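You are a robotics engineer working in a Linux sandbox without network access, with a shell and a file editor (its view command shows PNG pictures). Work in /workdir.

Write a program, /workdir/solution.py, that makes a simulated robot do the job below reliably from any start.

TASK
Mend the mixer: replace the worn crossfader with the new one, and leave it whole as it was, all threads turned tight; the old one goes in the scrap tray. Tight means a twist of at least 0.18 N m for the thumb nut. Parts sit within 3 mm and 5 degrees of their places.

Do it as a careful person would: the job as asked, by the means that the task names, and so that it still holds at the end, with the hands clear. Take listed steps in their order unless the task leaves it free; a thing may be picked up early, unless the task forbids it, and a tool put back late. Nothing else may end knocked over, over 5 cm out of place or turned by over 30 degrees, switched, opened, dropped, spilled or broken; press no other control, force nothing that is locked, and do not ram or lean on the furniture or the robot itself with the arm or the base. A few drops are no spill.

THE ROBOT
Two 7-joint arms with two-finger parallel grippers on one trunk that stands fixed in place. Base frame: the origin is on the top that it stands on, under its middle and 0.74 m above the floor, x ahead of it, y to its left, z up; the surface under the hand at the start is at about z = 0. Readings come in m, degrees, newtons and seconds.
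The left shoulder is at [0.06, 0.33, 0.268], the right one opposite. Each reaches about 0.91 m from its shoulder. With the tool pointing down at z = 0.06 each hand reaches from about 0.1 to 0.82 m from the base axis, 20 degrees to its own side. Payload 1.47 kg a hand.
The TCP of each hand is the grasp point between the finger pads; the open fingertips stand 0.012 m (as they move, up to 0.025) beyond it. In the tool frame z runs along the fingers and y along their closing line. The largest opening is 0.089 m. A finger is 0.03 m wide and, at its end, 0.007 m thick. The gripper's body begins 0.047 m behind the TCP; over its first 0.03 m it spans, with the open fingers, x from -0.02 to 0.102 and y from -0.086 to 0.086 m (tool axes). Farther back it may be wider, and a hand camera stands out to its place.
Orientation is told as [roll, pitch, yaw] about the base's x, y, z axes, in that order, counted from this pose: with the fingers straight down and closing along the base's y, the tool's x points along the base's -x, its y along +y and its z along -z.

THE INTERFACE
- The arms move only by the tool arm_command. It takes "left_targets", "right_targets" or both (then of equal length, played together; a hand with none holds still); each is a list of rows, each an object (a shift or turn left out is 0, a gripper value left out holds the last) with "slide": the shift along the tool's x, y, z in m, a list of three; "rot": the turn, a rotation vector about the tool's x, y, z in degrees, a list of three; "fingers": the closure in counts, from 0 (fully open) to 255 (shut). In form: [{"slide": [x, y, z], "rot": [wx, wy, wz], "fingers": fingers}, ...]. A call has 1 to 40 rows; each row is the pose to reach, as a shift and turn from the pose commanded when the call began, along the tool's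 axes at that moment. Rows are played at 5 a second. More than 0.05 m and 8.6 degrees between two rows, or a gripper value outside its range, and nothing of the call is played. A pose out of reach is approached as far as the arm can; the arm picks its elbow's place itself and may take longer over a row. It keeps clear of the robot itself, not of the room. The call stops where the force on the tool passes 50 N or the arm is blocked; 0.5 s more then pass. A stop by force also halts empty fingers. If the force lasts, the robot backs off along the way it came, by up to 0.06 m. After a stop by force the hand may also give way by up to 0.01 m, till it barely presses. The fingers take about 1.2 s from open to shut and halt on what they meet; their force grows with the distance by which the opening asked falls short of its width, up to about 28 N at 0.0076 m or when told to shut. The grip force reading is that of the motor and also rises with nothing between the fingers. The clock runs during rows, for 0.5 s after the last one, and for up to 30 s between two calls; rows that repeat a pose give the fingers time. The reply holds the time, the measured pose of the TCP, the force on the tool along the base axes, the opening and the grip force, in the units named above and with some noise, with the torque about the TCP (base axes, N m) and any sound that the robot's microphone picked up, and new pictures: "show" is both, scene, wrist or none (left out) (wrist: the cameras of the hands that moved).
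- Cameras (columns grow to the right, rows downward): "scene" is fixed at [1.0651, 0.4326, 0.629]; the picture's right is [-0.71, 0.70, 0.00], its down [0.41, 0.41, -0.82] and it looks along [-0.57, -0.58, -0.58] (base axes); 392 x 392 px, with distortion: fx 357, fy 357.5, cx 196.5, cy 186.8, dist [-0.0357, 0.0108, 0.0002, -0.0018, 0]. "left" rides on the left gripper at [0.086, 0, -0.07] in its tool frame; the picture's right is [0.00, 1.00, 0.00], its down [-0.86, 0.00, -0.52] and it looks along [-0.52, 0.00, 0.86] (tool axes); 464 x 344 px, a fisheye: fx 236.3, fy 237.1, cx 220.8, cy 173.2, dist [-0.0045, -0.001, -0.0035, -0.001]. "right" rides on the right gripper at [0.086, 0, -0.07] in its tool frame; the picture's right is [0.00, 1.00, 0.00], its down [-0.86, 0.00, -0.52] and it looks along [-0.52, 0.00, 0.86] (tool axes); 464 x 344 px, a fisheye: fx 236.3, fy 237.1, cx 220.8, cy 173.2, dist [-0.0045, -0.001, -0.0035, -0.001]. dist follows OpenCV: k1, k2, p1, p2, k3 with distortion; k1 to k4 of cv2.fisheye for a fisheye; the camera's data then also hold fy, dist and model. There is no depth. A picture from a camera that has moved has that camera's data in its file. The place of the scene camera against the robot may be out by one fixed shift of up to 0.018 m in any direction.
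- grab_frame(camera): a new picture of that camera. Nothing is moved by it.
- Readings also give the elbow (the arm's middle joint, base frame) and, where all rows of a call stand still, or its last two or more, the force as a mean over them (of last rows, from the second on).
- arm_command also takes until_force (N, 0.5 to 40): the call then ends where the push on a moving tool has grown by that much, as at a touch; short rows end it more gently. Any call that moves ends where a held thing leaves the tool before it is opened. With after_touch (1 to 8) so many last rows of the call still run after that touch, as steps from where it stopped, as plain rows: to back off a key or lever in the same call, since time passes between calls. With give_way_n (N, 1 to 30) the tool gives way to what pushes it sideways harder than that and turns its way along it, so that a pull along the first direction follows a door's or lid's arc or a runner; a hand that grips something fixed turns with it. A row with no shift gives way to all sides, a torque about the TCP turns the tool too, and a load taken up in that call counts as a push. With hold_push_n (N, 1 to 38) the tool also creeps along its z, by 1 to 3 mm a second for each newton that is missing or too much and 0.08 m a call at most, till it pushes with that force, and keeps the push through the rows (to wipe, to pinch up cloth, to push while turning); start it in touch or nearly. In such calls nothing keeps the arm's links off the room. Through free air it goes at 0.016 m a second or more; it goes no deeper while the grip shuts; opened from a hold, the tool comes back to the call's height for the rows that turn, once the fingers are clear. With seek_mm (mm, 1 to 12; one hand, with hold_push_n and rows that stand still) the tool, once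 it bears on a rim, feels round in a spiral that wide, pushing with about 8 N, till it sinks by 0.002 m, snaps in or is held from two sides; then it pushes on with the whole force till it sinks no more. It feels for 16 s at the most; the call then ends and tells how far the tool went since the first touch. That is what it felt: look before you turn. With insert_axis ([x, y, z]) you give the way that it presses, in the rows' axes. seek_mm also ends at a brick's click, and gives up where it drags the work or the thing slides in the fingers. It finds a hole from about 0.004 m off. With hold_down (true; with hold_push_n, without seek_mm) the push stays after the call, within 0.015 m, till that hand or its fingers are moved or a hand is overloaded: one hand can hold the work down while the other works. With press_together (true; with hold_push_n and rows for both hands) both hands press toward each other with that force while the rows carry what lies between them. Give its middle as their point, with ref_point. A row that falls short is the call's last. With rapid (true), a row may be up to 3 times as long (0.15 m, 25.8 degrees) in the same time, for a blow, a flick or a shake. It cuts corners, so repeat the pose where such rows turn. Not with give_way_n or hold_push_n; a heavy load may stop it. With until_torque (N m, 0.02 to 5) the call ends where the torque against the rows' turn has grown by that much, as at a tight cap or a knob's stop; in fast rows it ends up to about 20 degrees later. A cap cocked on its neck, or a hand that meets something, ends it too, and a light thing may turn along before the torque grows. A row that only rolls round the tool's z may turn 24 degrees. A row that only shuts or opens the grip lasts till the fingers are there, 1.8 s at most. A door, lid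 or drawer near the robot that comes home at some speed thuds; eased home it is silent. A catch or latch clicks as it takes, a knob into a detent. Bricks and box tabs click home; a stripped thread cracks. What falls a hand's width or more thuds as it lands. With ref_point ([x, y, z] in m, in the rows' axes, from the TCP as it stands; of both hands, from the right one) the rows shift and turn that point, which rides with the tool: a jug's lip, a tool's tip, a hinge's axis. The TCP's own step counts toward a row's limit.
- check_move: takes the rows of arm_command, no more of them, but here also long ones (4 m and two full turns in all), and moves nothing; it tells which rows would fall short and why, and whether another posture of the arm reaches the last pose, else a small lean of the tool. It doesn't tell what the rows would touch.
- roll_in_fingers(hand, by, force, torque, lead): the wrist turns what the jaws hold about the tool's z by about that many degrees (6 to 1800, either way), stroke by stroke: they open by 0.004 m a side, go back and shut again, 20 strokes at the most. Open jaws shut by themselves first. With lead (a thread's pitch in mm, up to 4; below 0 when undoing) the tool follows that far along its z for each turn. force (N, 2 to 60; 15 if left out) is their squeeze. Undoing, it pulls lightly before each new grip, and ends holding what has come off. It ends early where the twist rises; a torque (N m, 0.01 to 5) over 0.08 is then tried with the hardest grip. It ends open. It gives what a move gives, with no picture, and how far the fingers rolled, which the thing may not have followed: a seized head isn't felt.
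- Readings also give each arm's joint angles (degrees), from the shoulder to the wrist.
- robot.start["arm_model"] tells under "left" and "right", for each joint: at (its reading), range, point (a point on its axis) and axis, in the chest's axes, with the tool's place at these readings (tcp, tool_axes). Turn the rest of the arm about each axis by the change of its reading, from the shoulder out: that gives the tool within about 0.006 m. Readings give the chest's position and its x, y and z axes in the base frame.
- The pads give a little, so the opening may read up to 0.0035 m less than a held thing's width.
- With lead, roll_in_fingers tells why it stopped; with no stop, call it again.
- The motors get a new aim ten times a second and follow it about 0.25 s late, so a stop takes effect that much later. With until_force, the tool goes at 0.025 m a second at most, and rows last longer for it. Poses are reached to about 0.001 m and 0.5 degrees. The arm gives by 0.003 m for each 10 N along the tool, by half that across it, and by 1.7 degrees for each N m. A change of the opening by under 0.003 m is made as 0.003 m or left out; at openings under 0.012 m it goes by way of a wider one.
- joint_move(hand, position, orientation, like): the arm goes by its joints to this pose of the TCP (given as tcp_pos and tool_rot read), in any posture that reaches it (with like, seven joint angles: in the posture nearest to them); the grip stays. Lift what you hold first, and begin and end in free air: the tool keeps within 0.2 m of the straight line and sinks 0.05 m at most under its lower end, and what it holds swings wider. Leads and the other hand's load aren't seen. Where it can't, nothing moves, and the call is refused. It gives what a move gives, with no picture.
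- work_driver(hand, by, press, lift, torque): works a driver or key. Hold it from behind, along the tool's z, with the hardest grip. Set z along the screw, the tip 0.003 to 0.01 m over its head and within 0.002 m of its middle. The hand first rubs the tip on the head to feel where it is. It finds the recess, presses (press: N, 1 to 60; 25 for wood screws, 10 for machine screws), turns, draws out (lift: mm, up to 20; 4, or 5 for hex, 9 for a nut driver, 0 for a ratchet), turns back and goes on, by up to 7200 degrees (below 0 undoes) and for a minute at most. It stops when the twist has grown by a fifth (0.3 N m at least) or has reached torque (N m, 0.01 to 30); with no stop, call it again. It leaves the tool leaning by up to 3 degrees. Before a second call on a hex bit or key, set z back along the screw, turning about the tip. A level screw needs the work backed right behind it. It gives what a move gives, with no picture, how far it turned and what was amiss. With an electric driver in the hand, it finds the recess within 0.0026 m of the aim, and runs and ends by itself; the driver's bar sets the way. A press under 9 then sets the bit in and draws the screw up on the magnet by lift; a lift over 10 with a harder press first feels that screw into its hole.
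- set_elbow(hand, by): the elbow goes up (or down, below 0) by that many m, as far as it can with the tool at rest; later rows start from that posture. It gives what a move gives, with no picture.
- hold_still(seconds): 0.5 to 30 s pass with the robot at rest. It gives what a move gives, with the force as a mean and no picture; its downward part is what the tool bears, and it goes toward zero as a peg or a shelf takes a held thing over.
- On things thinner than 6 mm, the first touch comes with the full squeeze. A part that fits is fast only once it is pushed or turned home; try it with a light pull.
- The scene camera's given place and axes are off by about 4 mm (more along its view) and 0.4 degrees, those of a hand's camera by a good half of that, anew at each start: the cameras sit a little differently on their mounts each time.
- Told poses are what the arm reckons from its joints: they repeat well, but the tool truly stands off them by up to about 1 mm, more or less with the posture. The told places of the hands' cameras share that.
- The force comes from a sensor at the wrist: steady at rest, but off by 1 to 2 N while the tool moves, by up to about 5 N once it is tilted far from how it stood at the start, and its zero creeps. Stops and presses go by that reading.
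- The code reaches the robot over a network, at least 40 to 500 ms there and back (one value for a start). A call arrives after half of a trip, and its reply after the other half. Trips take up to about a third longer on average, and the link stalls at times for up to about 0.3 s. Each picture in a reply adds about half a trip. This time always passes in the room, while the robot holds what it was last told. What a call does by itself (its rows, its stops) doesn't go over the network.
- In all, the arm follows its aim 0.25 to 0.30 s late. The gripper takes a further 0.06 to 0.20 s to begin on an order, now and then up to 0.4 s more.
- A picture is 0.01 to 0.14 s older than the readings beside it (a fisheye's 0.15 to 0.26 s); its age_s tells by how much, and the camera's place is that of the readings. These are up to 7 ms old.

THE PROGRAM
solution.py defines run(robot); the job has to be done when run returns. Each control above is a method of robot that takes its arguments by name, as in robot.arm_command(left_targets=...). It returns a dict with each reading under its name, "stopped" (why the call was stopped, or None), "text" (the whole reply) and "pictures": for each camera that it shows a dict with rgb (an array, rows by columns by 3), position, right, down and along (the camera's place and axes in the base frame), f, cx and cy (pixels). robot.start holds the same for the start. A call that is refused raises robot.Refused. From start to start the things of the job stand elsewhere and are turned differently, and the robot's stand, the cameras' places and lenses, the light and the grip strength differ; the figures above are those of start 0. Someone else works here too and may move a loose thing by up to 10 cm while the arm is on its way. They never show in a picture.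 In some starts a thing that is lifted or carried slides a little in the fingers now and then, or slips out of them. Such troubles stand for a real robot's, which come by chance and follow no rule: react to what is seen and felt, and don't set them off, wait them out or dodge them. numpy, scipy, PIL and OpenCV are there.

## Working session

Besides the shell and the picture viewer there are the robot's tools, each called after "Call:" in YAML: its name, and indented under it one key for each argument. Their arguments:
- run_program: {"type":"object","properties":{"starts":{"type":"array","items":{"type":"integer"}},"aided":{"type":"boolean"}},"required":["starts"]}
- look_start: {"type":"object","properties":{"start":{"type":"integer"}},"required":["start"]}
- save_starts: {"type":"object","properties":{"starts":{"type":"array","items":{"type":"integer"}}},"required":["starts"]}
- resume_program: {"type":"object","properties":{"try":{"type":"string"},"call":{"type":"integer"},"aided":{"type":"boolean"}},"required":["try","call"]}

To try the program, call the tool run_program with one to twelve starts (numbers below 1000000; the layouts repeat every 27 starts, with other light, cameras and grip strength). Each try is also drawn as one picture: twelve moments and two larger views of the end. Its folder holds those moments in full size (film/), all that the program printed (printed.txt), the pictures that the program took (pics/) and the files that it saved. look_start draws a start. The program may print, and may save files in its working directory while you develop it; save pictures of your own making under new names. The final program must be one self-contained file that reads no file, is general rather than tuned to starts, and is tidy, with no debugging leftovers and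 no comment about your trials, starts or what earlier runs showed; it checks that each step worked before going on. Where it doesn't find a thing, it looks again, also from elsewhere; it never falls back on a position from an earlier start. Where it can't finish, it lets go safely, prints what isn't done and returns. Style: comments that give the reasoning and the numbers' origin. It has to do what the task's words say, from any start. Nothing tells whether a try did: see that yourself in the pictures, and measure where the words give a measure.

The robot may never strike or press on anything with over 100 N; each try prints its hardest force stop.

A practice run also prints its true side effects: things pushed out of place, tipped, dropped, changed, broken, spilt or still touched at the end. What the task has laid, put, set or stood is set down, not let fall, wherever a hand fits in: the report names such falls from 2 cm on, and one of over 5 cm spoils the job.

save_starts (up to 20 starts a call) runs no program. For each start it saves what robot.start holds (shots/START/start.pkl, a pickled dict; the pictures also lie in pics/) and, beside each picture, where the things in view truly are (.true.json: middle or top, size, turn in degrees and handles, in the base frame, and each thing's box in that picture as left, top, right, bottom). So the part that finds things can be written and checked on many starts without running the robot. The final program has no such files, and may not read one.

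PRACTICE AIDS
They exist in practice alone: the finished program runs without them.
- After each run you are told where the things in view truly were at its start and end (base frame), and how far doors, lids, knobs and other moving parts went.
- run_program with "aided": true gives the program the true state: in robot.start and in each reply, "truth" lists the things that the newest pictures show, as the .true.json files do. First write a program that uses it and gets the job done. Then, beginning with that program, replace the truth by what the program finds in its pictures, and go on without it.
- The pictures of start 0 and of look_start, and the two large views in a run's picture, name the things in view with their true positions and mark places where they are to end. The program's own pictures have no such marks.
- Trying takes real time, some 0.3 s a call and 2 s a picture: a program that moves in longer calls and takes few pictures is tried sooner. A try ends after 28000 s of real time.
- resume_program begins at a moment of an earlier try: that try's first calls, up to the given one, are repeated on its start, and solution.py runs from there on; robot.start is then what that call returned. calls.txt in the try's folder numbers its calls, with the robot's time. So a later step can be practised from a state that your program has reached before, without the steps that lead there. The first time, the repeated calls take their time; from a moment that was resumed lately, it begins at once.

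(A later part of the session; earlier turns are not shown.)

```bash
cd /workdir; md5sum solution.py dev/bak/final_a.py; wc -l solution.py; ls runs | tail -20
```

```text
b314efee2205c2801e890f664b55bafa  solution.py
b314efee2205c2801e890f664b55bafa  dev/bak/final_a.py
2048 solution.py
030_start112
030_start115
030_start118
030_start127
030_start128
030_start44
030_start79
030_start83
031_start200
031_start201
031_start202
031_start203
031_start204
031_start205
031_start206
031_start207
031_start208
031_start209
031_start210
031_start211
```

```bash
cd /workdir; ls runs/031_start200 runs/031_start200/film; for s in 200 201 202 203 206 211; do echo "== $s"; cat runs/031_start$s/printed.txt | tail -12; done
```

```text
runs/031_start200:
calls.txt
film
film.png
pics
printed.txt
solution.py

runs/031_start200/film:
00_0s.png
01_36s.png
02_81s.png
03_138s.png
04_195s.png
05_274s.png
06_385s.png
07_536s.png
08_711s.png
09_879s.png
10_1031s.png
11_1151s.png
== 200
The crossfader is replaced.
== 201
Trying again: the fader plate does not go home
The crossfader is replaced.
== 202
Trying again: the channel fader cap slipped from the fingers
The crossfader is replaced.
== 203
Trying again: the fingers did not close on the new crossfader
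The crossfader is replaced.
== 206
Stopped: the mixer, the tray and the new crossfader were not all to be seen. Not done: take off a crossfader cap; take off a channel fader cap; take off a channel fader cap; take off a thumb nut; take off a thumb nut; take off the plate; put the worn crossfader in the tray; fit the new crossfader; put the plate back; tighten a thumb nut; tighten a thumb nut; put a channel fader cap back; put a channel fader cap back; put a crossfader cap back
== 211
Trying again: the thumb nut slipped from the fingers
Trying again: the thumb nut is on its seat, and may be fast there
The crossfader is replaced.
```

Call:
run_program:
  starts: [212,213,214,215,216,217,218,219,220,221,222,223]

```text
start 212: the program ran to its end; ended at 1042 s after 494 calls; force stops 0; side effects: none; picture: runs/032_start212/film.png
truly, at the start (base frame, m): scratch mixer middle [0.58, 0.197, 0.045], turned 121.0 degrees; fader plate middle [0.634, 0.228, 0.085], turned 121.0 degrees; new crossfader middle [0.768, -0.193, 0.009], turned -14.0 degrees; thumb nut middle [0.698, 0.178, 0.082], turned 121.0 degrees; thumb nut middle [0.621, 0.309, 0.082], turned 121.0 degrees; channel fader cap middle [0.626, 0.17, 0.086], turned 121.0 degrees; channel fader cap middle [0.579, 0.249, 0.086], turned 121.0 degrees; crossfader cap middle [0.658, 0.243, 0.086], turned 121.0 degrees; scrap top [0.55, -0.11, 0.004], turned 90.0 degrees; scrap tray middle [0.55, -0.11, 0.015], turned 90.0 degrees; leaflet middle [0.266, 0.253, 0.133], turned 92.0 degrees; packing block middle [0.7, -0.09, 0.007], turned 90.0 degrees
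truly, at the end (base frame, m): scratch mixer middle [0.581, 0.197, 0.045], turned 121.0 degrees; fader plate middle [0.634, 0.229, 0.085], turned 121.0 degrees; new crossfader middle [0.658, 0.244, 0.063], turned 121.0 degrees; thumb nut middle [0.699, 0.179, 0.082], turned 89.0 degrees; thumb nut middle [0.62, 0.31, 0.082], turned 131.0 degrees; channel fader cap middle [0.627, 0.171, 0.086], turned 121.0 degrees; channel fader cap middle [0.579, 0.25, 0.086], turned 121.0 degrees; crossfader cap middle [0.658, 0.243, 0.086], turned 121.0 degrees; worn crossfader middle [0.55, -0.113, 0.028], turned 88.0 degrees; scrap top [0.55, -0.11, 0.004], turned 90.0 degrees; leaflet middle [0.266, 0.253, 0.133], turned 92.0 degrees
Trying again: the fingers did not close on the new crossfader
The crossfader is replaced.

start 213: the program ran to its end; ended at 1410 s after 589 calls; force stops 0; side effects: none; picture: runs/032_start213/film.png
truly, at the start (base frame, m): scratch mixer middle [0.649, 0.151, 0.045], turned 37.0 degrees; fader plate middle [0.686, 0.101, 0.085], turned 37.0 degrees; new crossfader middle [0.687, -0.096, 0.009], turned 106.0 degrees; thumb nut middle [0.643, 0.032, 0.082], turned 37.0 degrees; thumb nut middle [0.765, 0.122, 0.082], turned 37.0 degrees; channel fader cap middle [0.628, 0.103, 0.086], turned 37.0 degrees; channel fader cap middle [0.701, 0.157, 0.086], turned 37.0 degrees; crossfader cap middle [0.703, 0.079, 0.086], turned 37.0 degrees; scrap top [0.536, -0.124, 0.004], turned 2.0 degrees; leaflet middle [0.297, 0.014, 0.133], turned 84.0 degrees; packing block middle [0.7, -0.19, 0.007], turned 90.0 degrees; scrap tray middle [0.536, -0.124, 0.015], turned 2.0 degrees
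truly, at the end (base frame, m): scratch mixer middle [0.647, 0.15, 0.045], turned 36.0 degrees; fader plate middle [0.684, 0.1, 0.085], turned 36.0 degrees; new crossfader middle [0.7, 0.077, 0.063], turned 36.0 degrees; thumb nut middle [0.639, 0.031, 0.082], turned 39.0 degrees; thumb nut middle [0.763, 0.119, 0.082], turned 81.0 degrees; channel fader cap middle [0.625, 0.102, 0.086], turned 36.0 degrees; channel fader cap middle [0.7, 0.155, 0.086], turned 36.0 degrees; crossfader cap middle [0.7, 0.077, 0.086], turned 35.0 degrees; worn crossfader middle [0.537, -0.128, 0.028], turned 4.0 degrees; scrap top [0.536, -0.124, 0.004], turned 2.0 degrees
The crossfader is replaced.

start 214: the program ran to its end; ended at 2009 s after 831 calls; force stops 0; side effects: none; picture: runs/032_start214/film.png
truly, at the start (base frame, m): scratch mixer middle [0.231, -0.105, 0.045], turned -97.0 degrees; fader plate middle [0.169, -0.098, 0.085], turned -97.0 degrees; new crossfader middle [0.123, 0.211, 0.009], turned 34.0 degrees; thumb nut middle [0.149, -0.018, 0.082], turned -97.0 degrees; thumb nut middle [0.13, -0.169, 0.082], turned -97.0 degrees; channel fader cap middle [0.211, -0.056, 0.086], turned -97.0 degrees; channel fader cap middle [0.199, -0.148, 0.086], turned -97.0 degrees; crossfader cap middle [0.141, -0.094, 0.086], turned -97.0 degrees; worn crossfader middle [0.141, -0.094, 0.063], turned -97.0 degrees; scrap top [0.25, 0.11, 0.004], turned -90.0 degrees; leaflet middle [0.515, -0.169, 0.133], turned -91.0 degrees; scrap tray middle [0.25, 0.11, 0.015], turned -90.0 degrees; packing block middle [0.1, 0.09, 0.007], turned -90.0 degrees
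truly, at the end (base frame, m): scratch mixer middle [0.231, -0.108, 0.045], turned -96.0 degrees; fader plate middle [0.17, -0.102, 0.085], turned -96.0 degrees; new crossfader middle [0.141, -0.1, 0.063], turned -96.0 degrees; thumb nut middle [0.147, -0.024, 0.082], turned -120.0 degrees; thumb nut middle [0.132, -0.175, 0.082], turned -28.0 degrees; channel fader cap middle [0.21, -0.06, 0.086], turned -96.0 degrees; channel fader cap middle [0.201, -0.152, 0.086], turned -95.0 degrees; crossfader cap middle [0.141, -0.1, 0.086], turned -96.0 degrees; worn crossfader middle [0.252, 0.111, 0.028], turned -88.0 degrees; scrap top [0.25, 0.11, 0.004], turned -90.0 degrees; leaflet middle [0.515, -0.169, 0.133], turned -91.0 degrees
Trying again: the nut does not take on its stud
Trying again: the thumb nut slipped from the fingers
Trying again: the nut does not take on its stud
Trying again: the nut does not take on its stud
Trying again: the nut does not take on its stud
Trying again: the thumb nut slipped from the fingers
Trying again: row 3 steps farther than a row can; nothing moved
The crossfader is replaced.

start 215: the program ran to its end; ended at 1009 s after 455 calls; force stops 0; side effects: none; picture: runs/032_start215/film.png
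truly, at the start (base frame, m): scratch mixer middle [0.608, 0.174, 0.045], turned 36.0 degrees; fader plate middle [0.644, 0.124, 0.085], turned 36.0 degrees; new crossfader middle [0.778, -0.077, 0.009], turned -53.0 degrees; thumb nut middle [0.6, 0.055, 0.082], turned 36.0 degrees; thumb nut middle [0.723, 0.145, 0.082], turned 36.0 degrees; channel fader cap middle [0.586, 0.126, 0.086], turned 36.0 degrees; channel fader cap middle [0.66, 0.18, 0.086], turned 36.0 degrees; crossfader cap middle [0.66, 0.101, 0.086], turned 36.0 degrees; scrap top [0.518, -0.079, 0.004], turned -1.0 degrees; leaflet middle [0.295, 0.025, 0.133], turned 85.0 degrees; scrap tray middle [0.518, -0.079, 0.015], turned -1.0 degrees
truly, at the end (base frame, m): scratch mixer middle [0.607, 0.174, 0.045], turned 36.0 degrees; fader plate middle [0.642, 0.124, 0.085], turned 36.0 degrees; new crossfader middle [0.659, 0.101, 0.063], turned 36.0 degrees; thumb nut middle [0.599, 0.055, 0.082], turned 25.0 degrees; thumb nut middle [0.722, 0.144, 0.082], turned 41.0 degrees; channel fader cap middle [0.585, 0.126, 0.086], turned 36.0 degrees; channel fader cap middle [0.659, 0.18, 0.086], turned 36.0 degrees; crossfader cap middle [0.659, 0.101, 0.086], turned 36.0 degrees; worn crossfader middle [0.518, -0.079, 0.028], turned 0.0 degrees; scrap top [0.518, -0.079, 0.004], turned -1.0 degrees
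The crossfader is replaced.

start 216: the program ran to its end; ended at 1070 s after 554 calls; force stops 0; side effects: none; picture: runs/032_start216/film.png
truly, at the start (base frame, m): scratch mixer middle [0.598, 0.094, 0.045], turned 144.0 degrees; fader plate middle [0.634, 0.144, 0.085], turned 144.0 degrees; new crossfader middle [0.584, -0.149, 0.009], turned -137.0 degrees; thumb nut middle [0.713, 0.124, 0.082], turned 144.0 degrees; thumb nut middle [0.59, 0.213, 0.082], turned 144.0 degrees; channel fader cap middle [0.65, 0.088, 0.086], turned 144.0 degrees; channel fader cap middle [0.576, 0.142, 0.086], turned 144.0 degrees; crossfader cap middle [0.651, 0.167, 0.086], turned 144.0 degrees; scrap top [0.55, -0.31, 0.004], turned 90.0 degrees; leaflet middle [0.294, -0.051, 0.133], turned 83.0 degrees; scrap tray middle [0.55, -0.31, 0.015], turned 90.0 degrees
truly, at the end (base frame, m): scratch mixer middle [0.598, 0.094, 0.045], turned 144.0 degrees; fader plate middle [0.635, 0.144, 0.085], turned 144.0 degrees; new crossfader middle [0.651, 0.167, 0.063], turned 144.0 degrees; thumb nut middle [0.714, 0.124, 0.082], turned 137.0 degrees; thumb nut middle [0.59, 0.213, 0.082], turned 58.0 degrees; channel fader cap middle [0.651, 0.088, 0.086], turned 144.0 degrees; channel fader cap middle [0.576, 0.142, 0.086], turned 144.0 degrees; crossfader cap middle [0.651, 0.167, 0.086], turned 144.0 degrees; worn crossfader middle [0.541, -0.315, 0.013], turned -88.0 degrees; scrap top [0.551, -0.31, 0.004], turned 90.0 degrees; scrap tray middle [0.551, -0.31, 0.015], turned 90.0 degrees
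The crossfader is replaced.

start 217: the program ran to its end; ended at 535 s after 229 calls; force stops 0; side effects: cf plate is still touched; picture: runs/032_start217/film.png
truly, at the start (base frame, m): scratch mixer middle [0.601, 0.231, 0.045], turned 136.0 degrees; fader plate middle [0.644, 0.275, 0.085], turned 136.0 degrees; new crossfader middle [0.629, -0.334, 0.009], turned -121.0 degrees; thumb nut middle [0.72, 0.244, 0.082], turned 136.0 degrees; thumb nut middle [0.611, 0.35, 0.082], turned 136.0 degrees; channel fader cap middle [0.652, 0.217, 0.086], turned 136.0 degrees; channel fader cap middle [0.586, 0.281, 0.086], turned 136.0 degrees; crossfader cap middle [0.664, 0.295, 0.086], turned 136.0 degrees; scrap top [0.569, -0.14, 0.004], turned 41.0 degrees; leaflet middle [0.274, 0.012, 0.133], turned 88.0 degrees; scrap tray middle [0.569, -0.14, 0.015], turned 41.0 degrees
truly, at the end (base frame, m): scratch mixer middle [0.6, 0.231, 0.045], turned 136.0 degrees; fader plate middle [0.642, 0.276, 0.186], turned 137.0 degrees; new crossfader middle [0.629, -0.334, 0.009], turned -121.0 degrees; thumb nut middle [0.731, 0.39, 0.008], turned 35.0 degrees; thumb nut middle [0.49, 0.589, 0.008], turned 47.0 degrees; channel fader cap middle [0.669, 0.5, 0.009], turned 136.0 degrees; channel fader cap middle [0.639, 0.57, 0.009], turned 136.0 degrees; crossfader cap middle [0.69, 0.43, 0.009], turned 135.0 degrees; worn crossfader middle [0.662, 0.296, 0.063], turned 136.0 degrees; scrap top [0.569, -0.14, 0.004], turned 41.0 degrees; leaflet middle [0.274, 0.012, 0.133], turned 88.0 degrees; scrap tray middle [0.569, -0.14, 0.015], turned 41.0 degrees
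Stopped: there is no room for the fader plate. Not done: take off the plate; put the worn crossfader in the tray; fit the new crossfader; put the plate back; tighten a thumb nut; tighten a thumb nut; put a channel fader cap back; put a channel fader cap back; put a crossfader cap back
The left hand is not clear: there is no room for the fader plate.

start 218: the program ran to its end; ended at 1022 s after 489 calls; force stops 0; side effects: none; picture: runs/032_start218/film.png
truly, at the start (base frame, m): scratch mixer middle [0.574, 0.269, 0.045], turned 59.0 degrees; fader plate middle [0.627, 0.237, 0.085], turned 59.0 degrees; new crossfader middle [0.745, -0.188, 0.009], turned -63.0 degrees; thumb nut middle [0.614, 0.157, 0.082], turned 59.0 degrees; thumb nut middle [0.692, 0.287, 0.082], turned 59.0 degrees; channel fader cap middle [0.573, 0.216, 0.086], turned 59.0 degrees; channel fader cap middle [0.62, 0.295, 0.086], turned 59.0 degrees; crossfader cap middle [0.652, 0.223, 0.086], turned 59.0 degrees; scrap top [0.565, -0.05, 0.004], turned 70.0 degrees; leaflet middle [0.284, 0.155, 0.133], turned 89.0 degrees; packing block middle [0.7, -0.09, 0.007], turned 90.0 degrees; scrap tray middle [0.565, -0.05, 0.015], turned 70.0 degrees
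truly, at the end (base frame, m): scratch mixer middle [0.574, 0.269, 0.045], turned 59.0 degrees; fader plate middle [0.628, 0.238, 0.085], turned 59.0 degrees; new crossfader middle [0.652, 0.223, 0.063], turned 59.0 degrees; thumb nut middle [0.615, 0.157, 0.082], turned 71.0 degrees; thumb nut middle [0.692, 0.287, 0.082], turned 70.0 degrees; channel fader cap middle [0.573, 0.216, 0.086], turned 59.0 degrees; channel fader cap middle [0.62, 0.295, 0.086], turned 59.0 degrees; crossfader cap middle [0.652, 0.223, 0.086], turned 59.0 degrees; worn crossfader middle [0.568, -0.048, 0.028], turned 68.0 degrees; scrap top [0.565, -0.05, 0.004], turned 70.0 degrees
The crossfader is replaced.

start 219: the program ran to its end; ended at 1119 s after 507 calls; force stops 0; side effects: none; picture: runs/032_start219/film.png
truly, at the start (base frame, m): scratch mixer middle [0.549, 0.025, 0.045], turned 112.0 degrees; fader plate middle [0.607, 0.049, 0.085], turned 112.0 degrees; new crossfader middle [0.799, -0.005, 0.009], turned -168.0 degrees; thumb nut middle [0.663, -0.01, 0.082], turned 112.0 degrees; thumb nut middle [0.606, 0.13, 0.082], turned 112.0 degrees; channel fader cap middle [0.591, -0.008, 0.086], turned 112.0 degrees; channel fader cap middle [0.556, 0.077, 0.086], turned 112.0 degrees; crossfader cap middle [0.633, 0.059, 0.086], turned 112.0 degrees; scrap top [0.55, -0.21, 0.004], turned 90.0 degrees; leaflet middle [0.262, 0.063, 0.133], turned 89.0 degrees; scrap tray middle [0.55, -0.21, 0.015], turned 90.0 degrees; packing block middle [0.7, -0.19, 0.007], turned 90.0 degrees
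truly, at the end (base frame, m): scratch mixer middle [0.549, 0.024, 0.045], turned 112.0 degrees; fader plate middle [0.606, 0.046, 0.085], turned 112.0 degrees; new crossfader middle [0.632, 0.057, 0.063], turned 112.0 degrees; thumb nut middle [0.662, -0.013, 0.082], turned 90.0 degrees; thumb nut middle [0.606, 0.128, 0.082], turned 109.0 degrees; channel fader cap middle [0.59, -0.009, 0.086], turned 111.0 degrees; channel fader cap middle [0.556, 0.076, 0.086], turned 112.0 degrees; crossfader cap middle [0.632, 0.057, 0.086], turned 112.0 degrees; worn crossfader middle [0.535, -0.211, 0.013], turned 88.0 degrees; scrap top [0.55, -0.21, 0.004], turned 90.0 degrees
The crossfader is replaced.

start 220: the program ran to its end; ended at 1751 s after 884 calls; force stops 0; side effects: none; picture: runs/032_start220/film.png
truly, at the start (base frame, m): scratch mixer middle [0.658, 0.056, 0.045], turned 119.0 degrees; fader plate middle [0.712, 0.085, 0.085], turned 119.0 degrees; new crossfader middle [0.558, -0.146, 0.009], turned 18.0 degrees; thumb nut middle [0.775, 0.033, 0.082], turned 119.0 degrees; thumb nut middle [0.702, 0.167, 0.082], turned 119.0 degrees; channel fader cap middle [0.702, 0.028, 0.086], turned 119.0 degrees; channel fader cap middle [0.658, 0.109, 0.086], turned 119.0 degrees; crossfader cap middle [0.737, 0.099, 0.086], turned 119.0 degrees; scrap top [0.55, -0.31, 0.004], turned 90.0 degrees; leaflet middle [0.288, -0.024, 0.133], turned 83.0 degrees; scrap tray middle [0.55, -0.31, 0.015], turned 90.0 degrees
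truly, at the end (base frame, m): scratch mixer middle [0.656, 0.058, 0.045], turned 120.0 degrees; fader plate middle [0.709, 0.09, 0.085], turned 120.0 degrees; new crossfader middle [0.734, 0.103, 0.063], turned 120.0 degrees; thumb nut middle [0.773, 0.038, 0.082], turned -105.0 degrees; thumb nut middle [0.697, 0.17, 0.082], turned 131.0 degrees; channel fader cap middle [0.701, 0.031, 0.086], turned 120.0 degrees; channel fader cap middle [0.655, 0.111, 0.086], turned 120.0 degrees; crossfader cap middle [0.734, 0.103, 0.086], turned 120.0 degrees; worn crossfader middle [0.543, -0.31, 0.013], turned -93.0 degrees; scrap top [0.55, -0.31, 0.004], turned 90.0 degrees; scrap tray middle [0.55, -0.31, 0.015], turned 90.0 degrees
Trying again: the crossfader cap does not come off
Trying again: the crossfader cap does not come off
Trying again: the crossfader cap does not come off
Trying again: the thumb nut slipped from the fingers
Trying again: the thumb nut slipped from the fingers
Trying again: the thumb nut slipped from the fingers
The crossfader is replaced.

start 221: the program ran to its end; ended at 1038 s after 507 calls; force stops 0; side effects: none; picture: runs/032_start221/film.png
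truly, at the start (base frame, m): scratch mixer middle [0.567, 0.179, 0.045], turned 139.0 degrees; fader plate middle [0.608, 0.226, 0.085], turned 139.0 degrees; new crossfader middle [0.73, -0.079, 0.009], turned 12.0 degrees; thumb nut middle [0.685, 0.198, 0.082], turned 139.0 degrees; thumb nut middle [0.57, 0.298, 0.082], turned 139.0 degrees; channel fader cap middle [0.619, 0.168, 0.086], turned 139.0 degrees; channel fader cap middle [0.549, 0.229, 0.086], turned 139.0 degrees; crossfader cap middle [0.626, 0.247, 0.086], turned 139.0 degrees; scrap top [0.55, -0.21, 0.004], turned 90.0 degrees; leaflet middle [0.276, 0.063, 0.133], turned 93.0 degrees; scrap tray middle [0.55, -0.21, 0.015], turned 90.0 degrees; packing block middle [0.7, -0.19, 0.007], turned 90.0 degrees
truly, at the end (base frame, m): scratch mixer middle [0.566, 0.18, 0.045], turned 139.0 degrees; fader plate middle [0.606, 0.226, 0.085], turned 139.0 degrees; new crossfader middle [0.625, 0.248, 0.063], turned 139.0 degrees; thumb nut middle [0.683, 0.199, 0.082], turned 120.0 degrees; thumb nut middle [0.569, 0.299, 0.082], turned 140.0 degrees; channel fader cap middle [0.618, 0.169, 0.086], turned 139.0 degrees; channel fader cap middle [0.548, 0.229, 0.086], turned 139.0 degrees; crossfader cap middle [0.625, 0.248, 0.086], turned 139.0 degrees; worn crossfader middle [0.538, -0.21, 0.013], turned 88.0 degrees; scrap top [0.55, -0.21, 0.004], turned 90.0 degrees
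The crossfader is replaced.

start 222: the program did not end by itself; ended at 2134 s after 659 calls; force stops 0; side effects: cf nut is still touched; picture: runs/032_start222/film.png
truly, at the start (base frame, m): scratch mixer middle [0.605, 0.097, 0.045], turned 75.0 degrees; fader plate middle [0.665, 0.081, 0.085], turned 75.0 degrees; new crossfader middle [0.783, -0.184, 0.009], turned 103.0 degrees; thumb nut middle [0.674, 0.0, 0.082], turned 75.0 degrees; thumb nut middle [0.713, 0.147, 0.082], turned 75.0 degrees; channel fader cap middle [0.618, 0.046, 0.086], turned 75.0 degrees; channel fader cap middle [0.642, 0.135, 0.086], turned 75.0 degrees; crossfader cap middle [0.692, 0.074, 0.086], turned 75.0 degrees; scrap top [0.587, -0.15, 0.004], turned 87.0 degrees; leaflet middle [0.306, -0.067, 0.133], turned 85.0 degrees; scrap tray middle [0.587, -0.15, 0.015], turned 87.0 degrees; packing block middle [0.7, -0.19, 0.007], turned 90.0 degrees
truly, at the end (base frame, m): scratch mixer middle [0.604, 0.099, 0.045], turned 76.0 degrees; fader plate middle [0.664, 0.083, 0.085], turned 76.0 degrees; new crossfader middle [0.692, 0.076, 0.063], turned 76.0 degrees; thumb nut middle [0.67, -0.301, 0.033], turned -73.0 degrees; thumb nut middle [0.672, 0.501, 0.008], turned -19.0 degrees; channel fader cap middle [0.561, 0.38, 0.009], turned 75.0 degrees; channel fader cap middle [0.62, 0.45, 0.009], turned 75.0 degrees; crossfader cap middle [0.68, 0.441, 0.009], turned 75.0 degrees; worn crossfader middle [0.568, -0.15, 0.013], turned 88.0 degrees; scrap top [0.587, -0.15, 0.004], turned 87.0 degrees; packing block middle [0.7, -0.19, 0.007], turned 90.0 degrees; scrap tray middle [0.587, -0.15, 0.015], turned 87.0 degrees; leaflet middle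 [0.306, -0.067, 0.133], turned 85.0 degrees
Trying again: the thumb nut cannot be brought into a usable grip
Trying again: the thumb nut cannot be brought into a usable grip
Trying again: the thumb nut cannot be brought into a usable grip

start 223: the program ran to its end; ended at 1596 s after 746 calls; force stops 0; side effects: none; picture: runs/032_start223/film.png
truly, at the start (base frame, m): scratch mixer middle [0.63, 0.019, 0.045], turned 131.0 degrees; fader plate middle [0.677, 0.06, 0.085], turned 131.0 degrees; new crossfader middle [0.62, -0.251, 0.009], turned 1.0 degrees; thumb nut middle [0.749, 0.022, 0.082], turned 131.0 degrees; thumb nut middle [0.65, 0.137, 0.082], turned 131.0 degrees; channel fader cap middle [0.679, 0.001, 0.086], turned 131.0 degrees; channel fader cap middle [0.619, 0.071, 0.086], turned 131.0 degrees; crossfader cap middle [0.698, 0.078, 0.086], turned 131.0 degrees; scrap top [0.55, -0.41, 0.004], turned 90.0 degrees; leaflet middle [0.293, -0.045, 0.133], turned 83.0 degrees
truly, at the end (base frame, m): scratch mixer middle [0.63, 0.021, 0.045], turned 131.0 degrees; fader plate middle [0.676, 0.06, 0.085], turned 131.0 degrees; new crossfader middle [0.698, 0.079, 0.063], turned 131.0 degrees; thumb nut middle [0.749, 0.023, 0.082], turned 168.0 degrees; thumb nut middle [0.65, 0.138, 0.082], turned 61.0 degrees; channel fader cap middle [0.68, 0.003, 0.086], turned 131.0 degrees; channel fader cap middle [0.62, 0.072, 0.086], turned 131.0 degrees; crossfader cap middle [0.698, 0.079, 0.086], turned 131.0 degrees; worn crossfader middle [0.541, -0.412, 0.013], turned -89.0 degrees; scrap top [0.55, -0.41, 0.004], turned 90.0 degrees; scrap tray middle [0.55, -0.41, 0.015], turned 90.0 degrees; packing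 block middle [0.7, -0.39, 0.007], turned 90.0 degrees
Trying again: the worn crossfader does not come off
The crossfader is replaced.
```

```bash
cd /workdir; wc -l dev/src/*.py; cat dev/build.sh; ls dev; tail -30 runs/032_start222/calls.txt
```

```text
   166 dev/src/a_geometry.py
    92 dev/src/b_robot_model.py
   264 dev/src/c_vision.py
   287 dev/src/d_things.py
   199 dev/src/e_arm.py
   435 dev/src/f_scene.py
   605 dev/src/g_job.py
  2048 total
#!/bin/bash
# build.sh [harness files...] : concatenates the modules into solution.py (and dev/sol.py for offline use)
cd /workdir; cat dev/src/[a-z]_*.py > dev/sol.py; cat dev/sol.py "$@" > solution.py
bak
build.sh
cal0.npy
e1.py
e2.py
e3.py
e4.py
e5.py
e6.py
e7.py
fit0.py
harness.py
kin0.py
layouts.py
lg.sh
lib0.py
lib1.py
me.npy
mock.py
off.py
p1.py
sol.py
src
sub.py
vis0.py
x1.py
x2.py
x3.py
x4.py
x5.py
x6.py
630 2024.3 s arm_command
631 2027.1 s arm_command
632 2028.5 s arm_command
633 2029.8 s arm_command
634 2032.4 s arm_command
635 2032.6 s grab_frame
636 2035.2 s arm_command
637 2037.3 s arm_command
638 2038.8 s arm_command
639 2040.2 s arm_command
640 2071.5 s arm_command
641 2074.3 s arm_command
642 2075.6 s arm_command
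643 2077.0 s arm_command
644 2079.6 s arm_command
645 2079.8 s grab_frame
646 2081.9 s arm_command
647 2084.1 s arm_command
648 2085.6 s arm_command
649 2087.0 s arm_command
650 2118.3 s arm_command
651 2121.0 s arm_command
652 2122.3 s arm_command
653 2123.7 s arm_command
654 2126.0 s arm_command
655 2126.2 s grab_frame
656 2128.9 s arm_command
657 2131.1 s arm_command
658 2132.6 s arm_command
659 2133.9 s arm_command
```

View /workdir/runs/032_start217/film.png

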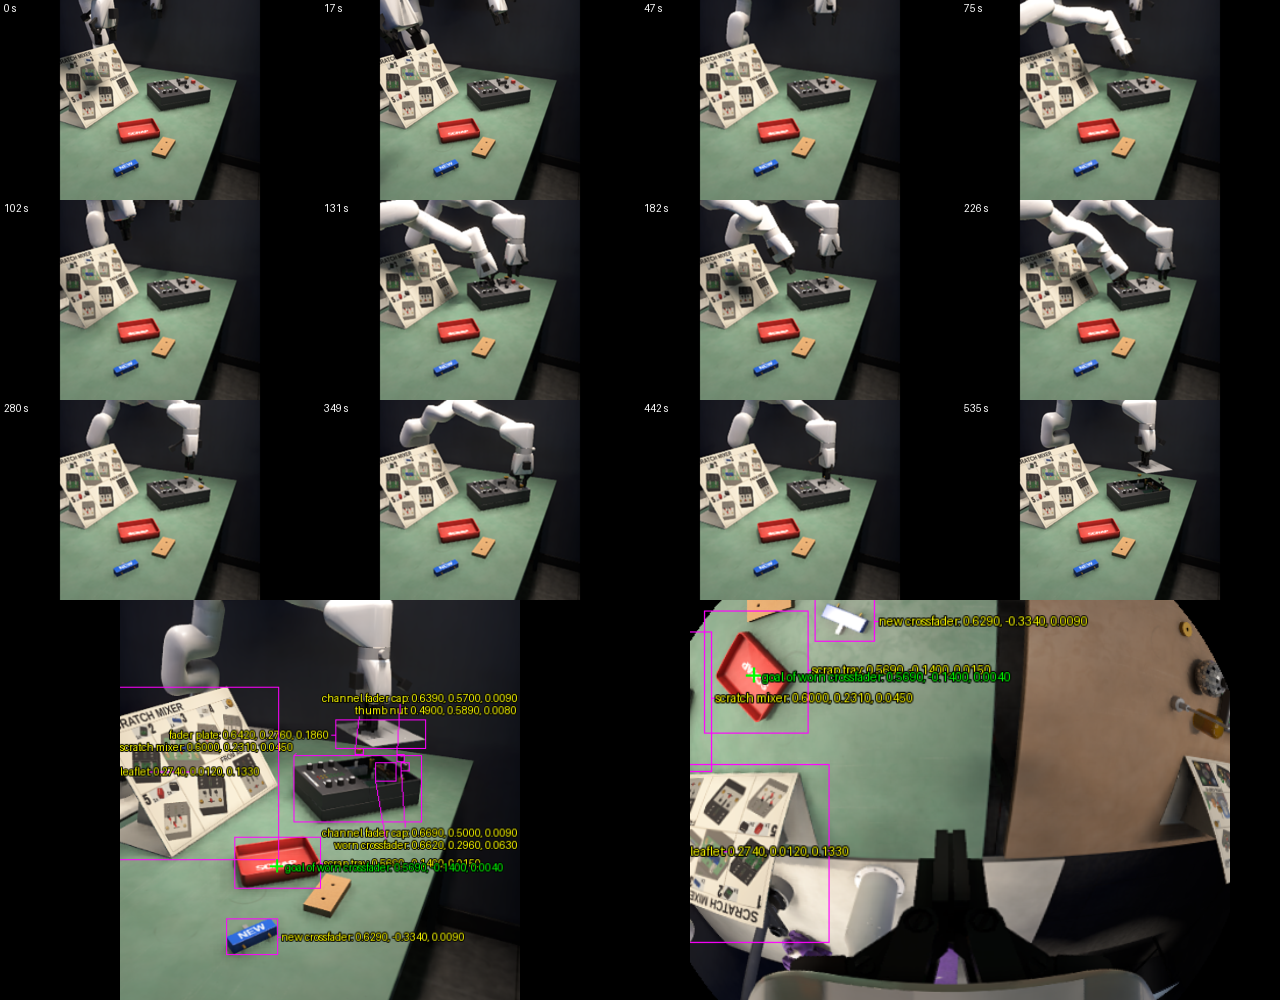

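View /workdir/runs/032_start222/film.png

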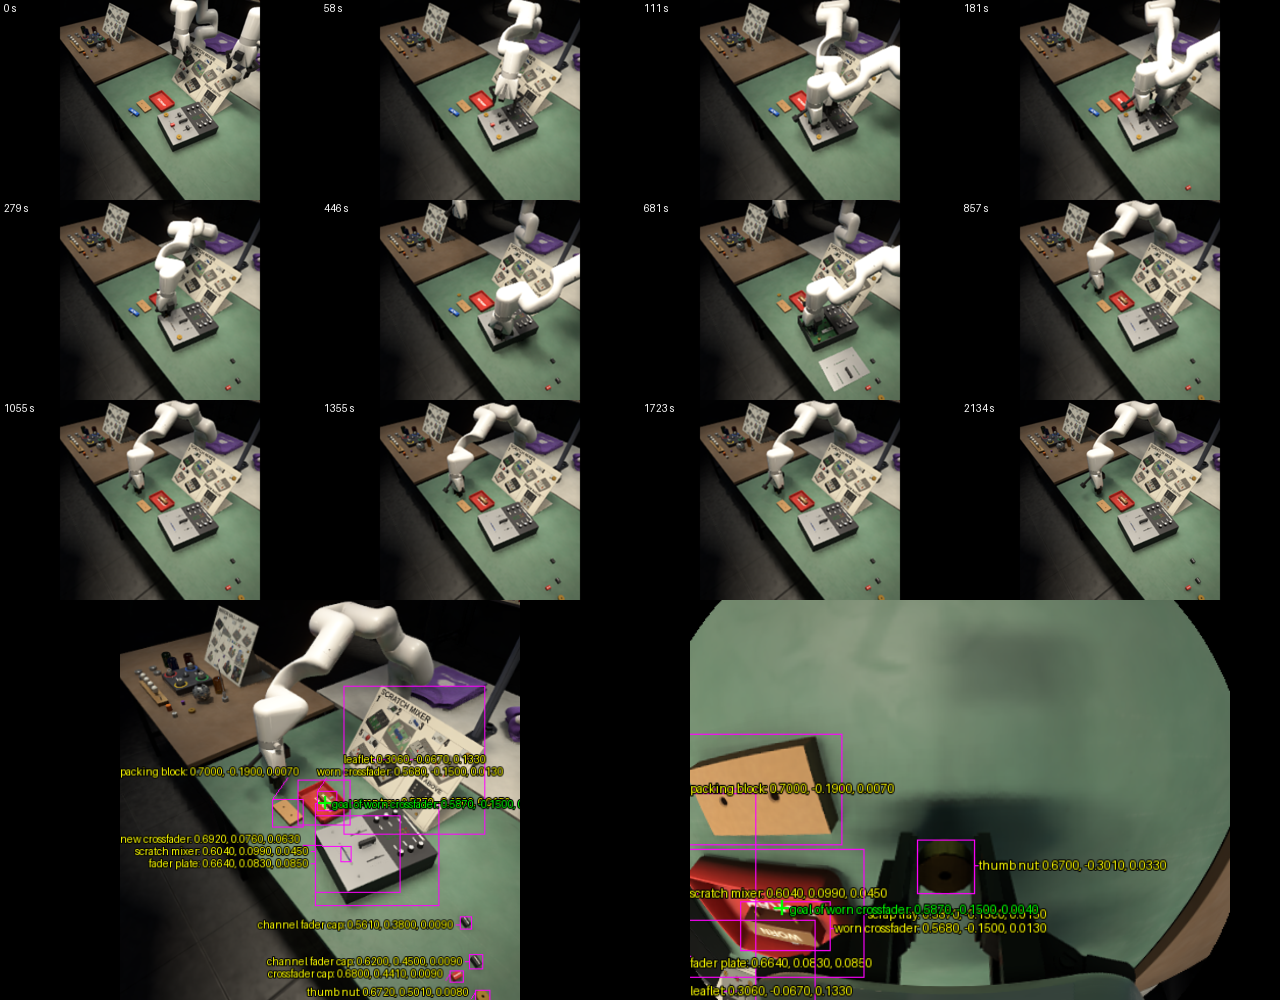

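```bash
cd /workdir; cat dev/src/g_job.py | sed -n 1,320p
```

```text
# --------------------------------------------------------------------------- the job

TIGHT = 0.26  # the 0.18 asked for, with room for the sensor's noise and zero
BRACE = 25  # on the mixer's middle, this keeps it down against a pull of as much
FIRM = 30  # to click a part home or draw it off; at about 35 N it would slide in the fingers
TRIES = 7  # for each step; from the third on, things are looked at from other sides


class Job(Scene):

    def __init__(self, robot):
        super().__init__(robot)
        self.plate_place = None

    def holder(self, part):
        return next((arm for arm in self.arms.values() if arm.held is part), None)

    def over_seat(self, part):
        return bool(part.T[2, 2] > 0.9 and norm((part.T - self.mixer @ part.seat)[:2, 3]) < 6)

    def mark_fitted(self, part):
        part.fitted, part.T = True, self.mixer @ part.seat

    # ---- choosing

    def choices(self, part, T, usable=None, shifts=(None,)):
        """The hands and grips that can take the part at T, the easiest first."""
        obstacles, options = self.obstacles(part), []
        for arm, grip in product(self.arms.values(), part.grips(T, shifts)):
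            if arm.reaches(T @ grip.tool):
                posture = arm.posture(T @ grip.tool)
                options.append((posture.effort() + posture.stretch / 40, arm, grip))
        for _, arm, grip in sorted(options, key=lambda option: option[0]):
            if (self.workable(arm, grip, T, obstacles)
                    and (usable is None or usable(arm, grip))):
                yield arm, grip

    def first_workable(self, arm, grip, part, poses, lift=30):
        obstacles = self.obstacles(part)
        return next((T for T in poses if self.workable(arm, grip.plan, T, obstacles, lift)), None)

    def seat_for(self, arm, grip, part):
        """The part's pose on the mixer that this grip can reach, or None."""
        if (part.seat @ grip.tool)[2, 2] > -0.8:
            return None
        yaws = part.yaws if self.failures > 1 else (0,)  # by preference the same way round as before
        seats = [self.mixer @ part.seat @ turn(Z, yaw) for yaw in yaws]
        return self.first_workable(arm, grip, part, seats)

    def tray_spot(self, arm, grip):
        """A pose of the worn fader in the tray that this grip can reach, or None."""
        poses = [self.tray @ self.worn.lying(x, y, TRAY_FLOOR, yaw, turn(X, lean))
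                 for x, y in ((0, 0), (15, 0), (-15, 0), (0, 18), (0, -18))
                 for lean in (90, 270, 0, 15, -15) for yaw in (0, 180)]
        return self.first_workable(arm, grip, self.worn, poses, lift=45)

    def stroke(self, arm, grip, nut):
        """The widest range of the nut's yaw that this grip can turn it through."""
        obstacles, seat = self.obstacles(nut), self.mixer @ nut.seat
        free = [self.workable(arm, grip.plan, seat @ turn(Z, yaw), obstacles, lift=20)
                for yaw in range(0, 360, 10)]
        runs = [(next((n for n in range(36) if not free[(i + n) % 36]), 28), i) for i in range(36)]
        length, first = max(runs)
        return 10 * first, 10 * (first + min(length, 28) - 1)

    def nut_grip(self, nut):
        """The hand and tilt that turn a nut fastest. Only an upright tool can simply roll."""
        seat, options = self.mixer @ nut.seat, []
        for arm in self.arms.values():
            for tilt in TILTS:
                grip = nut.grip(np.eye(4), 0, tilt)
                low, high = self.stroke(arm, grip, nut)
                if high - low >= 60:  # a new grip takes some 4 s
                    seconds = 4 / (high - low) + 0.4 / (ROW_TURN if tilt else ROW_ROLL)
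                    stretch = arm.posture(seat @ turn(Z, (low + high) / 2) @ grip.tool).stretch
                    options.append((seconds + abs(stretch - 400) / 1e5 + abs(tilt) / 2000, arm, grip))
                    if high - low > 200:
                        break
        if not options:
            raise GiveUp('no hand can turn a thumb nut')
        return min(options, key=lambda option: option[0])[1:]

    def free_cells(self, part):
        """Cells of the table, and the room that each has to its edge and to other things."""
        xs, ys = np.arange(60, 900, 10), np.arange(-700, 700, 10)
        things = self.things(part)
        if part is not self.plate and self.plate.fitted and self.plate_place is not None:
            things += self.plate.shape.moved(self.plate_place)
        table = plan_view(self.overviews, ['table'], xs, ys, 0, self.things())['table'] > 0
        inland = cv2.distanceTransform(np.pad(table, 1).astype(np.uint8), cv2.DIST_L2, 5)[1:-1, 1:-1]
        cells = np.array(list(product(xs, ys, [10])), float)
        # Tall things have to stand farther off, for the hand.
        tall = (things + STAND).depth(cells + 60 * Z) - 25
        return cells, np.minimum.reduce([10 * inland.ravel(), things.depth(cells), tall])

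    def parking(self, arm, grip, part, T, accept=None, swung=None):
        """A free place on the table, as near as may be, for a part that is held as at T.

        It is to lie the same way up as now, if the grip allows, or with the axes swung.
        """
        def fall(rest):  # a steeply tilted finger reaches lower than the part
            hand = gripper_shape(round(grip.width)).moved(part.lying(0, 0, 0, 0, rest) @ grip.tool)
            return max(1.5 - hand.bottom(), 0)

        rests = sorted(part.rests, key=lambda rest: -rest[2, :3] @ T[2, :3])
        rest = min(rests, key=lambda rest: fall(rest) > 12) if swung is None else swung
        cells, room = self.free_cells(part)
        obstacles, helper, height = self.obstacles(part), self.other(arm), fall(rest)
        robot = STAND + helper.shape() if helper.pressing else STAND
        room = np.minimum(room, robot.depth(cells + 60 * Z) - 25)
        need = 90 if part is self.plate else part.half[0] + 32
        away = norm(cells[:, :2] - SHOULDER[arm.side][:2], axis=1)
        # The way is not to lead over the knobs: what slips there would be hard to get back.
        beyond = np.maximum(apply(inv(self.mixer), cells)[:, 1], 0) * (not part.large)
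        cost = (norm(cells[:, :2] - T[:2, 3], axis=1) + 3 * np.maximum(away - 630, 0) + 1.5 * beyond
                - np.minimum(room - need, 20))
        nearest = np.minimum(*(norm(cells[:, :2] - s[:2], axis=1) for s in SHOULDER.values()))
        order = [i for i in np.argsort(cost) if room[i] > need and nearest[i] > 230 and away[i] < 690]
        tight = KDTree(cells[room < 15, :2])
        for i, by in product(order[:600:2] + order[600::9], sorted(range(-180, 180, 15), key=abs)):
            spot = part.lying(*cells[i, :2], height, yaw_of(T @ inv(rest)) + by, rest)
            if part is self.plate and tight.query(apply(spot, PLATE_EDGES[::4, :3])[:, :2])[0].min() < 7:
                continue
            if (arm.reaches(spot @ grip.tool, slack=-12 if swung is None else -2)
                    and arm.posture(spot @ grip.tool).shape(grip.opening).gap(robot) > 20
                    and self.workable(arm, grip, spot, obstacles, lift=90)
                    and (accept is None or accept(spot))):
                return spot
        return None

    def meeting(self, giver, grip, part, usable):
        """Where in the air the other hand can take a fader over: (its pose, the new grip), or None."""
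        taker, obstacles = self.other(giver), self.obstacles(part)
        held = gripper_shape(round(grip.opening)).moved(grip.tool)
        takes = [take for rest in part.rests for take in part.grips(rest)
                 if take.width in (18, 76) and take.width != grip.width
                 and min(gripper_shape(round(take.opening)).moved(backed(take.tool, back)).gap(held)
                         for back in (0, 30)) > 3]
        takes = sorted((take for take in takes if usable(taker, take)), key=lambda take: abs(take.tilt))
        for take, z in product(takes[:3], (90, 130, 180, 240, 320)):
            hands, options = ((giver, grip), (taker, take)), []
            for yaw, roll in product(range(0, 360, 15), (45, -45, 32, -32, 58, -58)):
                axes = turn(Z, yaw) @ turn(X, roll)
                ways = [(axes @ g.tool)[:3, 2] for g in (grip, take)]
                # The hands point down and towards each other.
                if max(way[2] for way in ways) > -0.4 or ways[0][1] * giver.sign > -0.18:
                    continue
                for x, y in product(range(250, 700, 70), range(-280, 281, 70)):
                    T = pose((x, y, z)) @ axes
                    if all(arm.reaches(T @ g.tool, slack=-12) for arm, g in hands):
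                        effort = sum(arm.posture(T @ g.tool).effort() for arm, g in hands)
                        options.append((effort + self.floor_at(T[:3, 3]), T))
            for _, T in sorted(options, key=lambda option: option[0]):
                sides = [[arm.posture(backed(T @ g.tool, back)) for back in (0, 70)] for arm, g in hands]
                if (all(p.possible() and p.shape(OPEN).gap(obstacles) > 18 for p in chain(*sides))
                        and all(a.shape(grip.opening).gap(b.shape(take.opening)) > (3 if k == 0 else 16)
                                for k, (a, b) in enumerate(product(*sides)))):
                    return T, take
        return None

    # ---- taking and putting

    def grasp(self, arm, grip, part, T=None):
        """Closes the fingers on a part that stands at T."""
        T = part.T if T is None else T
        goal = T @ grip.tool
        self.approach(arm, grip, part, T)
        if arm.move(goal, 5, until_force=6) and apart(arm.T, goal) < 2.5:
            arm.move(backed(arm.T, 1))  # the tips met what the part stands on
        if apart(arm.T, goal) < 4:
            arm.tare()
            arm.play([SHUT])
        if not -3.5 < arm.width - grip.width < 2.5:
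            part.fitted, part.settled = False, True  # so that it is looked for
            raise Trouble(f'the fingers did not close on the {part.name}')
        # The fingers centre it and set it straight; along them it lies where it was seen.
        missed = (inv(goal) @ arm.T)[:3, 3] * (1, 0, 1)
        return Grip(grip.tool @ pose(missed), grip.width, grip.tilt, grip.opening, grip)

    def approach(self, arm, grip, part, T):
        goal = backed(T @ grip.tool, 34)
        if apart(arm.aim, goal) > 6:
            self.travel(arm, goal, grip.opening)
        if part.fitted:
            arm.settle(goal)

    def take(self, arm, grip, part):
        arm.held, arm.grip = part, grip
        part.fitted = part.settled = False

    def fetch(self, part, usable=None):
        """Picks up a loose part with a usable grip, first moving it to where there is one."""
        def righting(arm, grip):
            return grip.tilt == TILTS[-1] and grip.swung(90)[2, 2] > part.T[2, 2] + 0.5

        def wanted(T):
            return next(self.choices(part, T, righting if part.toppled else usable), None)

        def choose():
            good = wanted(part.T)
            others = (self.choices(part, part.T, shifts=shifts) for shifts in ([None], [0], [-10, 10]))
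            return good, good or next(chain(*others), None)

        for _ in range(8):
            arm, grip = choose()[1] or (self.nearest(part.T[:3, 3]), None)
            self.find(part, arm, grip and part.T @ grip.tool)
            if self.over_seat(part):
                self.mark_fitted(part)
                raise Trouble(f'the {part.name} is on its seat, and may be fast there')
            good, some = choose()
            if not some:
                raise Trouble(f'no hand can get at the {part.name}')
            if some[0] is not arm:
                continue
            self.take(arm, self.grasp(self.use(arm), some[1], part), part)
            arm.move(raised(arm.aim, 25), 10)
            if not good:
                self.park(arm, wanted)
            elif part.toppled:
                self.tip_over(arm)
            else:
                return arm
        raise Trouble(f'the {part.name} cannot be brought into a usable grip')

    def set_down(self, arm, T, height=25):
        """Lowers the held part to T, and lets go only once it bears there."""
        part = arm.held
        self.travel(arm, raised(T @ arm.grip.tool, height))
        met = arm.lower(T @ arm.grip.tool, 10, 3.5)
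        if part is self.plate and met is not None and met > 4:  # it hangs askew; a push sets it level
            met = arm.lower(T @ arm.grip.tool, 10, 10)
        if met is None or met > 10:
            raise Trouble(f'the {part.name} does not come to rest where it should')
        part.T, part.settled = pose((part.T - T)[:3, 3] * (1, 1, 0)) @ T, True
        arm.let_go()

    def park(self, arm, accept=None):
        """Puts the held part on the table, if possible in a pose that accept agrees to."""
        spot = self.parking(arm, arm.grip, arm.held, arm.held.T, accept)
        if spot is None:
            self.retire(self.other(arm))
            spot = self.parking(arm, arm.grip, arm.held, arm.held.T)
        if spot is None:
            raise GiveUp(f'there is no room for the {arm.held.name}')
        self.set_down(arm, spot)

    def tip_over(self, arm):
        """Sets the held part down swung so far that it tips on to its next face."""
        part = arm.held
        for by in (84, 74, 64):
            spot = self.parking(arm, arm.grip, part, part.T, swung=arm.grip.swung(by))
            if spot is not None:
                self.set_down(arm, spot)
                part.T, part.settled = self.fallen(part, part.T), False
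                return
        self.park(arm)

    def hand_over(self, giver, usable):
        """Passes a fader to the other hand in a usable grip; that is how it is turned upright."""
        part, taker = giver.held, self.other(giver)
        plan = self.meeting(giver, giver.grip.plan, part, usable)
        if plan is None:
            self.park(giver)
            raise Trouble(f'the hands cannot meet with the {part.name}')
        T, take = plan
        self.use(giver)
        self.travel(giver, T @ giver.grip.tool)
        giver.settle(T @ giver.grip.tool)
        self.travel(taker, backed(T @ take.tool, 70), take.opening)
        grip = self.grasp(taker, take, part)
        giver.held = giver.grip = None
        self.take(taker, grip, part)
        giver.play([min(giver.width + 14, OPEN)])
        giver.move(backed(giver.aim, 70))
        taker.play([taker.aim])
        self.retire(giver)
        return taker

    def braces(self, helper, part):
        """Tool poses that press a shut hand on the mixer against a pull on the part, best first."""
        spots = [(x, y, PANEL) for x in (-85, -28, 0, 28, 85) for y in (25, 55, 85, 120)]
        if self.plate.fitted:
            spots += [(x, y, DECK) for x in (-85, 85) for y in (-55, -10)]
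            spots += [(x, -120, DECK) for x in (-40, 40)]
        sides, options = [(100, X), (100, -X), (135, Y), (135, -Y)], []
        for spot in spots:
            # The push that keeps a mixer of 20 N from tipping over any side under a pull of 25 N.
            push = max((25 * (d - part.seat[:3, 3] @ n) - 20 * d) / (d - spot @ n) for d, n in sides)
            point = apply(self.mixer, spot)
            facing = np.degrees(np.arctan2(*(SHOULDER[helper.side] - point)[1::-1]))
            for lean, side, roll in product((20, 35, 50, 65), range(-60, 61, 20), (0, 90, 270)):
                axes = turn(Z, facing + side) @ turn(Y, lean) @ turn(Z, roll) @ DOWN
                corner = Z * (np.abs(axes[2, :2]) @ (15, 7))  # the tips touch with a corner
                T = backed(pose(point + corner) @ axes, tip_length(0))
                # An arm that is all but folded would swing its elbow down to get there.
                if push < 45 and helper.reaches(T) and helper.posture(T).stretch > FOLDED + 40:
                    options.append((helper.posture(T).effort() + 3 * push, T))
        obstacles = self.obstacles()
        return [T for _, T in sorted(options, key=lambda option: option[0])
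                if helper.posture(raised(T, 5)).shape(0).gap(obstacles) > 4
                and helper.reaches(raised(T, 30), slack=7)]

    def plan_pull(self, part):
        """The hand and grip for a pull, and the other hand's brace: the mixer is too light for it."""
        choices, braces = list(islice(self.choices(part, part.T), 16)), {}
        if not choices:
            raise GiveUp(f'no hand can get at the {part.name}')
        for arm, grip in choices if part is not self.plate else ():
            helper, goal = self.other(arm), part.T @ grip.tool
            busy = union(arm.posture(T).shape(grip.opening)
                         for T in (goal, backed(goal, 34), raised(goal, 45)))
            if helper not in braces:
                braces[helper] = [(T, helper.posture(T).shape(0)) for T in self.braces(helper, part)]
            clear = [T for T, body in braces[helper] if body.gap(busy) > 14]
            if clear:
                kept = [T for T in clear if helper.pressing and apart(T, helper.T) < 8]
                return arm, grip, (kept or clear)[0]
        return *choices[0], None
```

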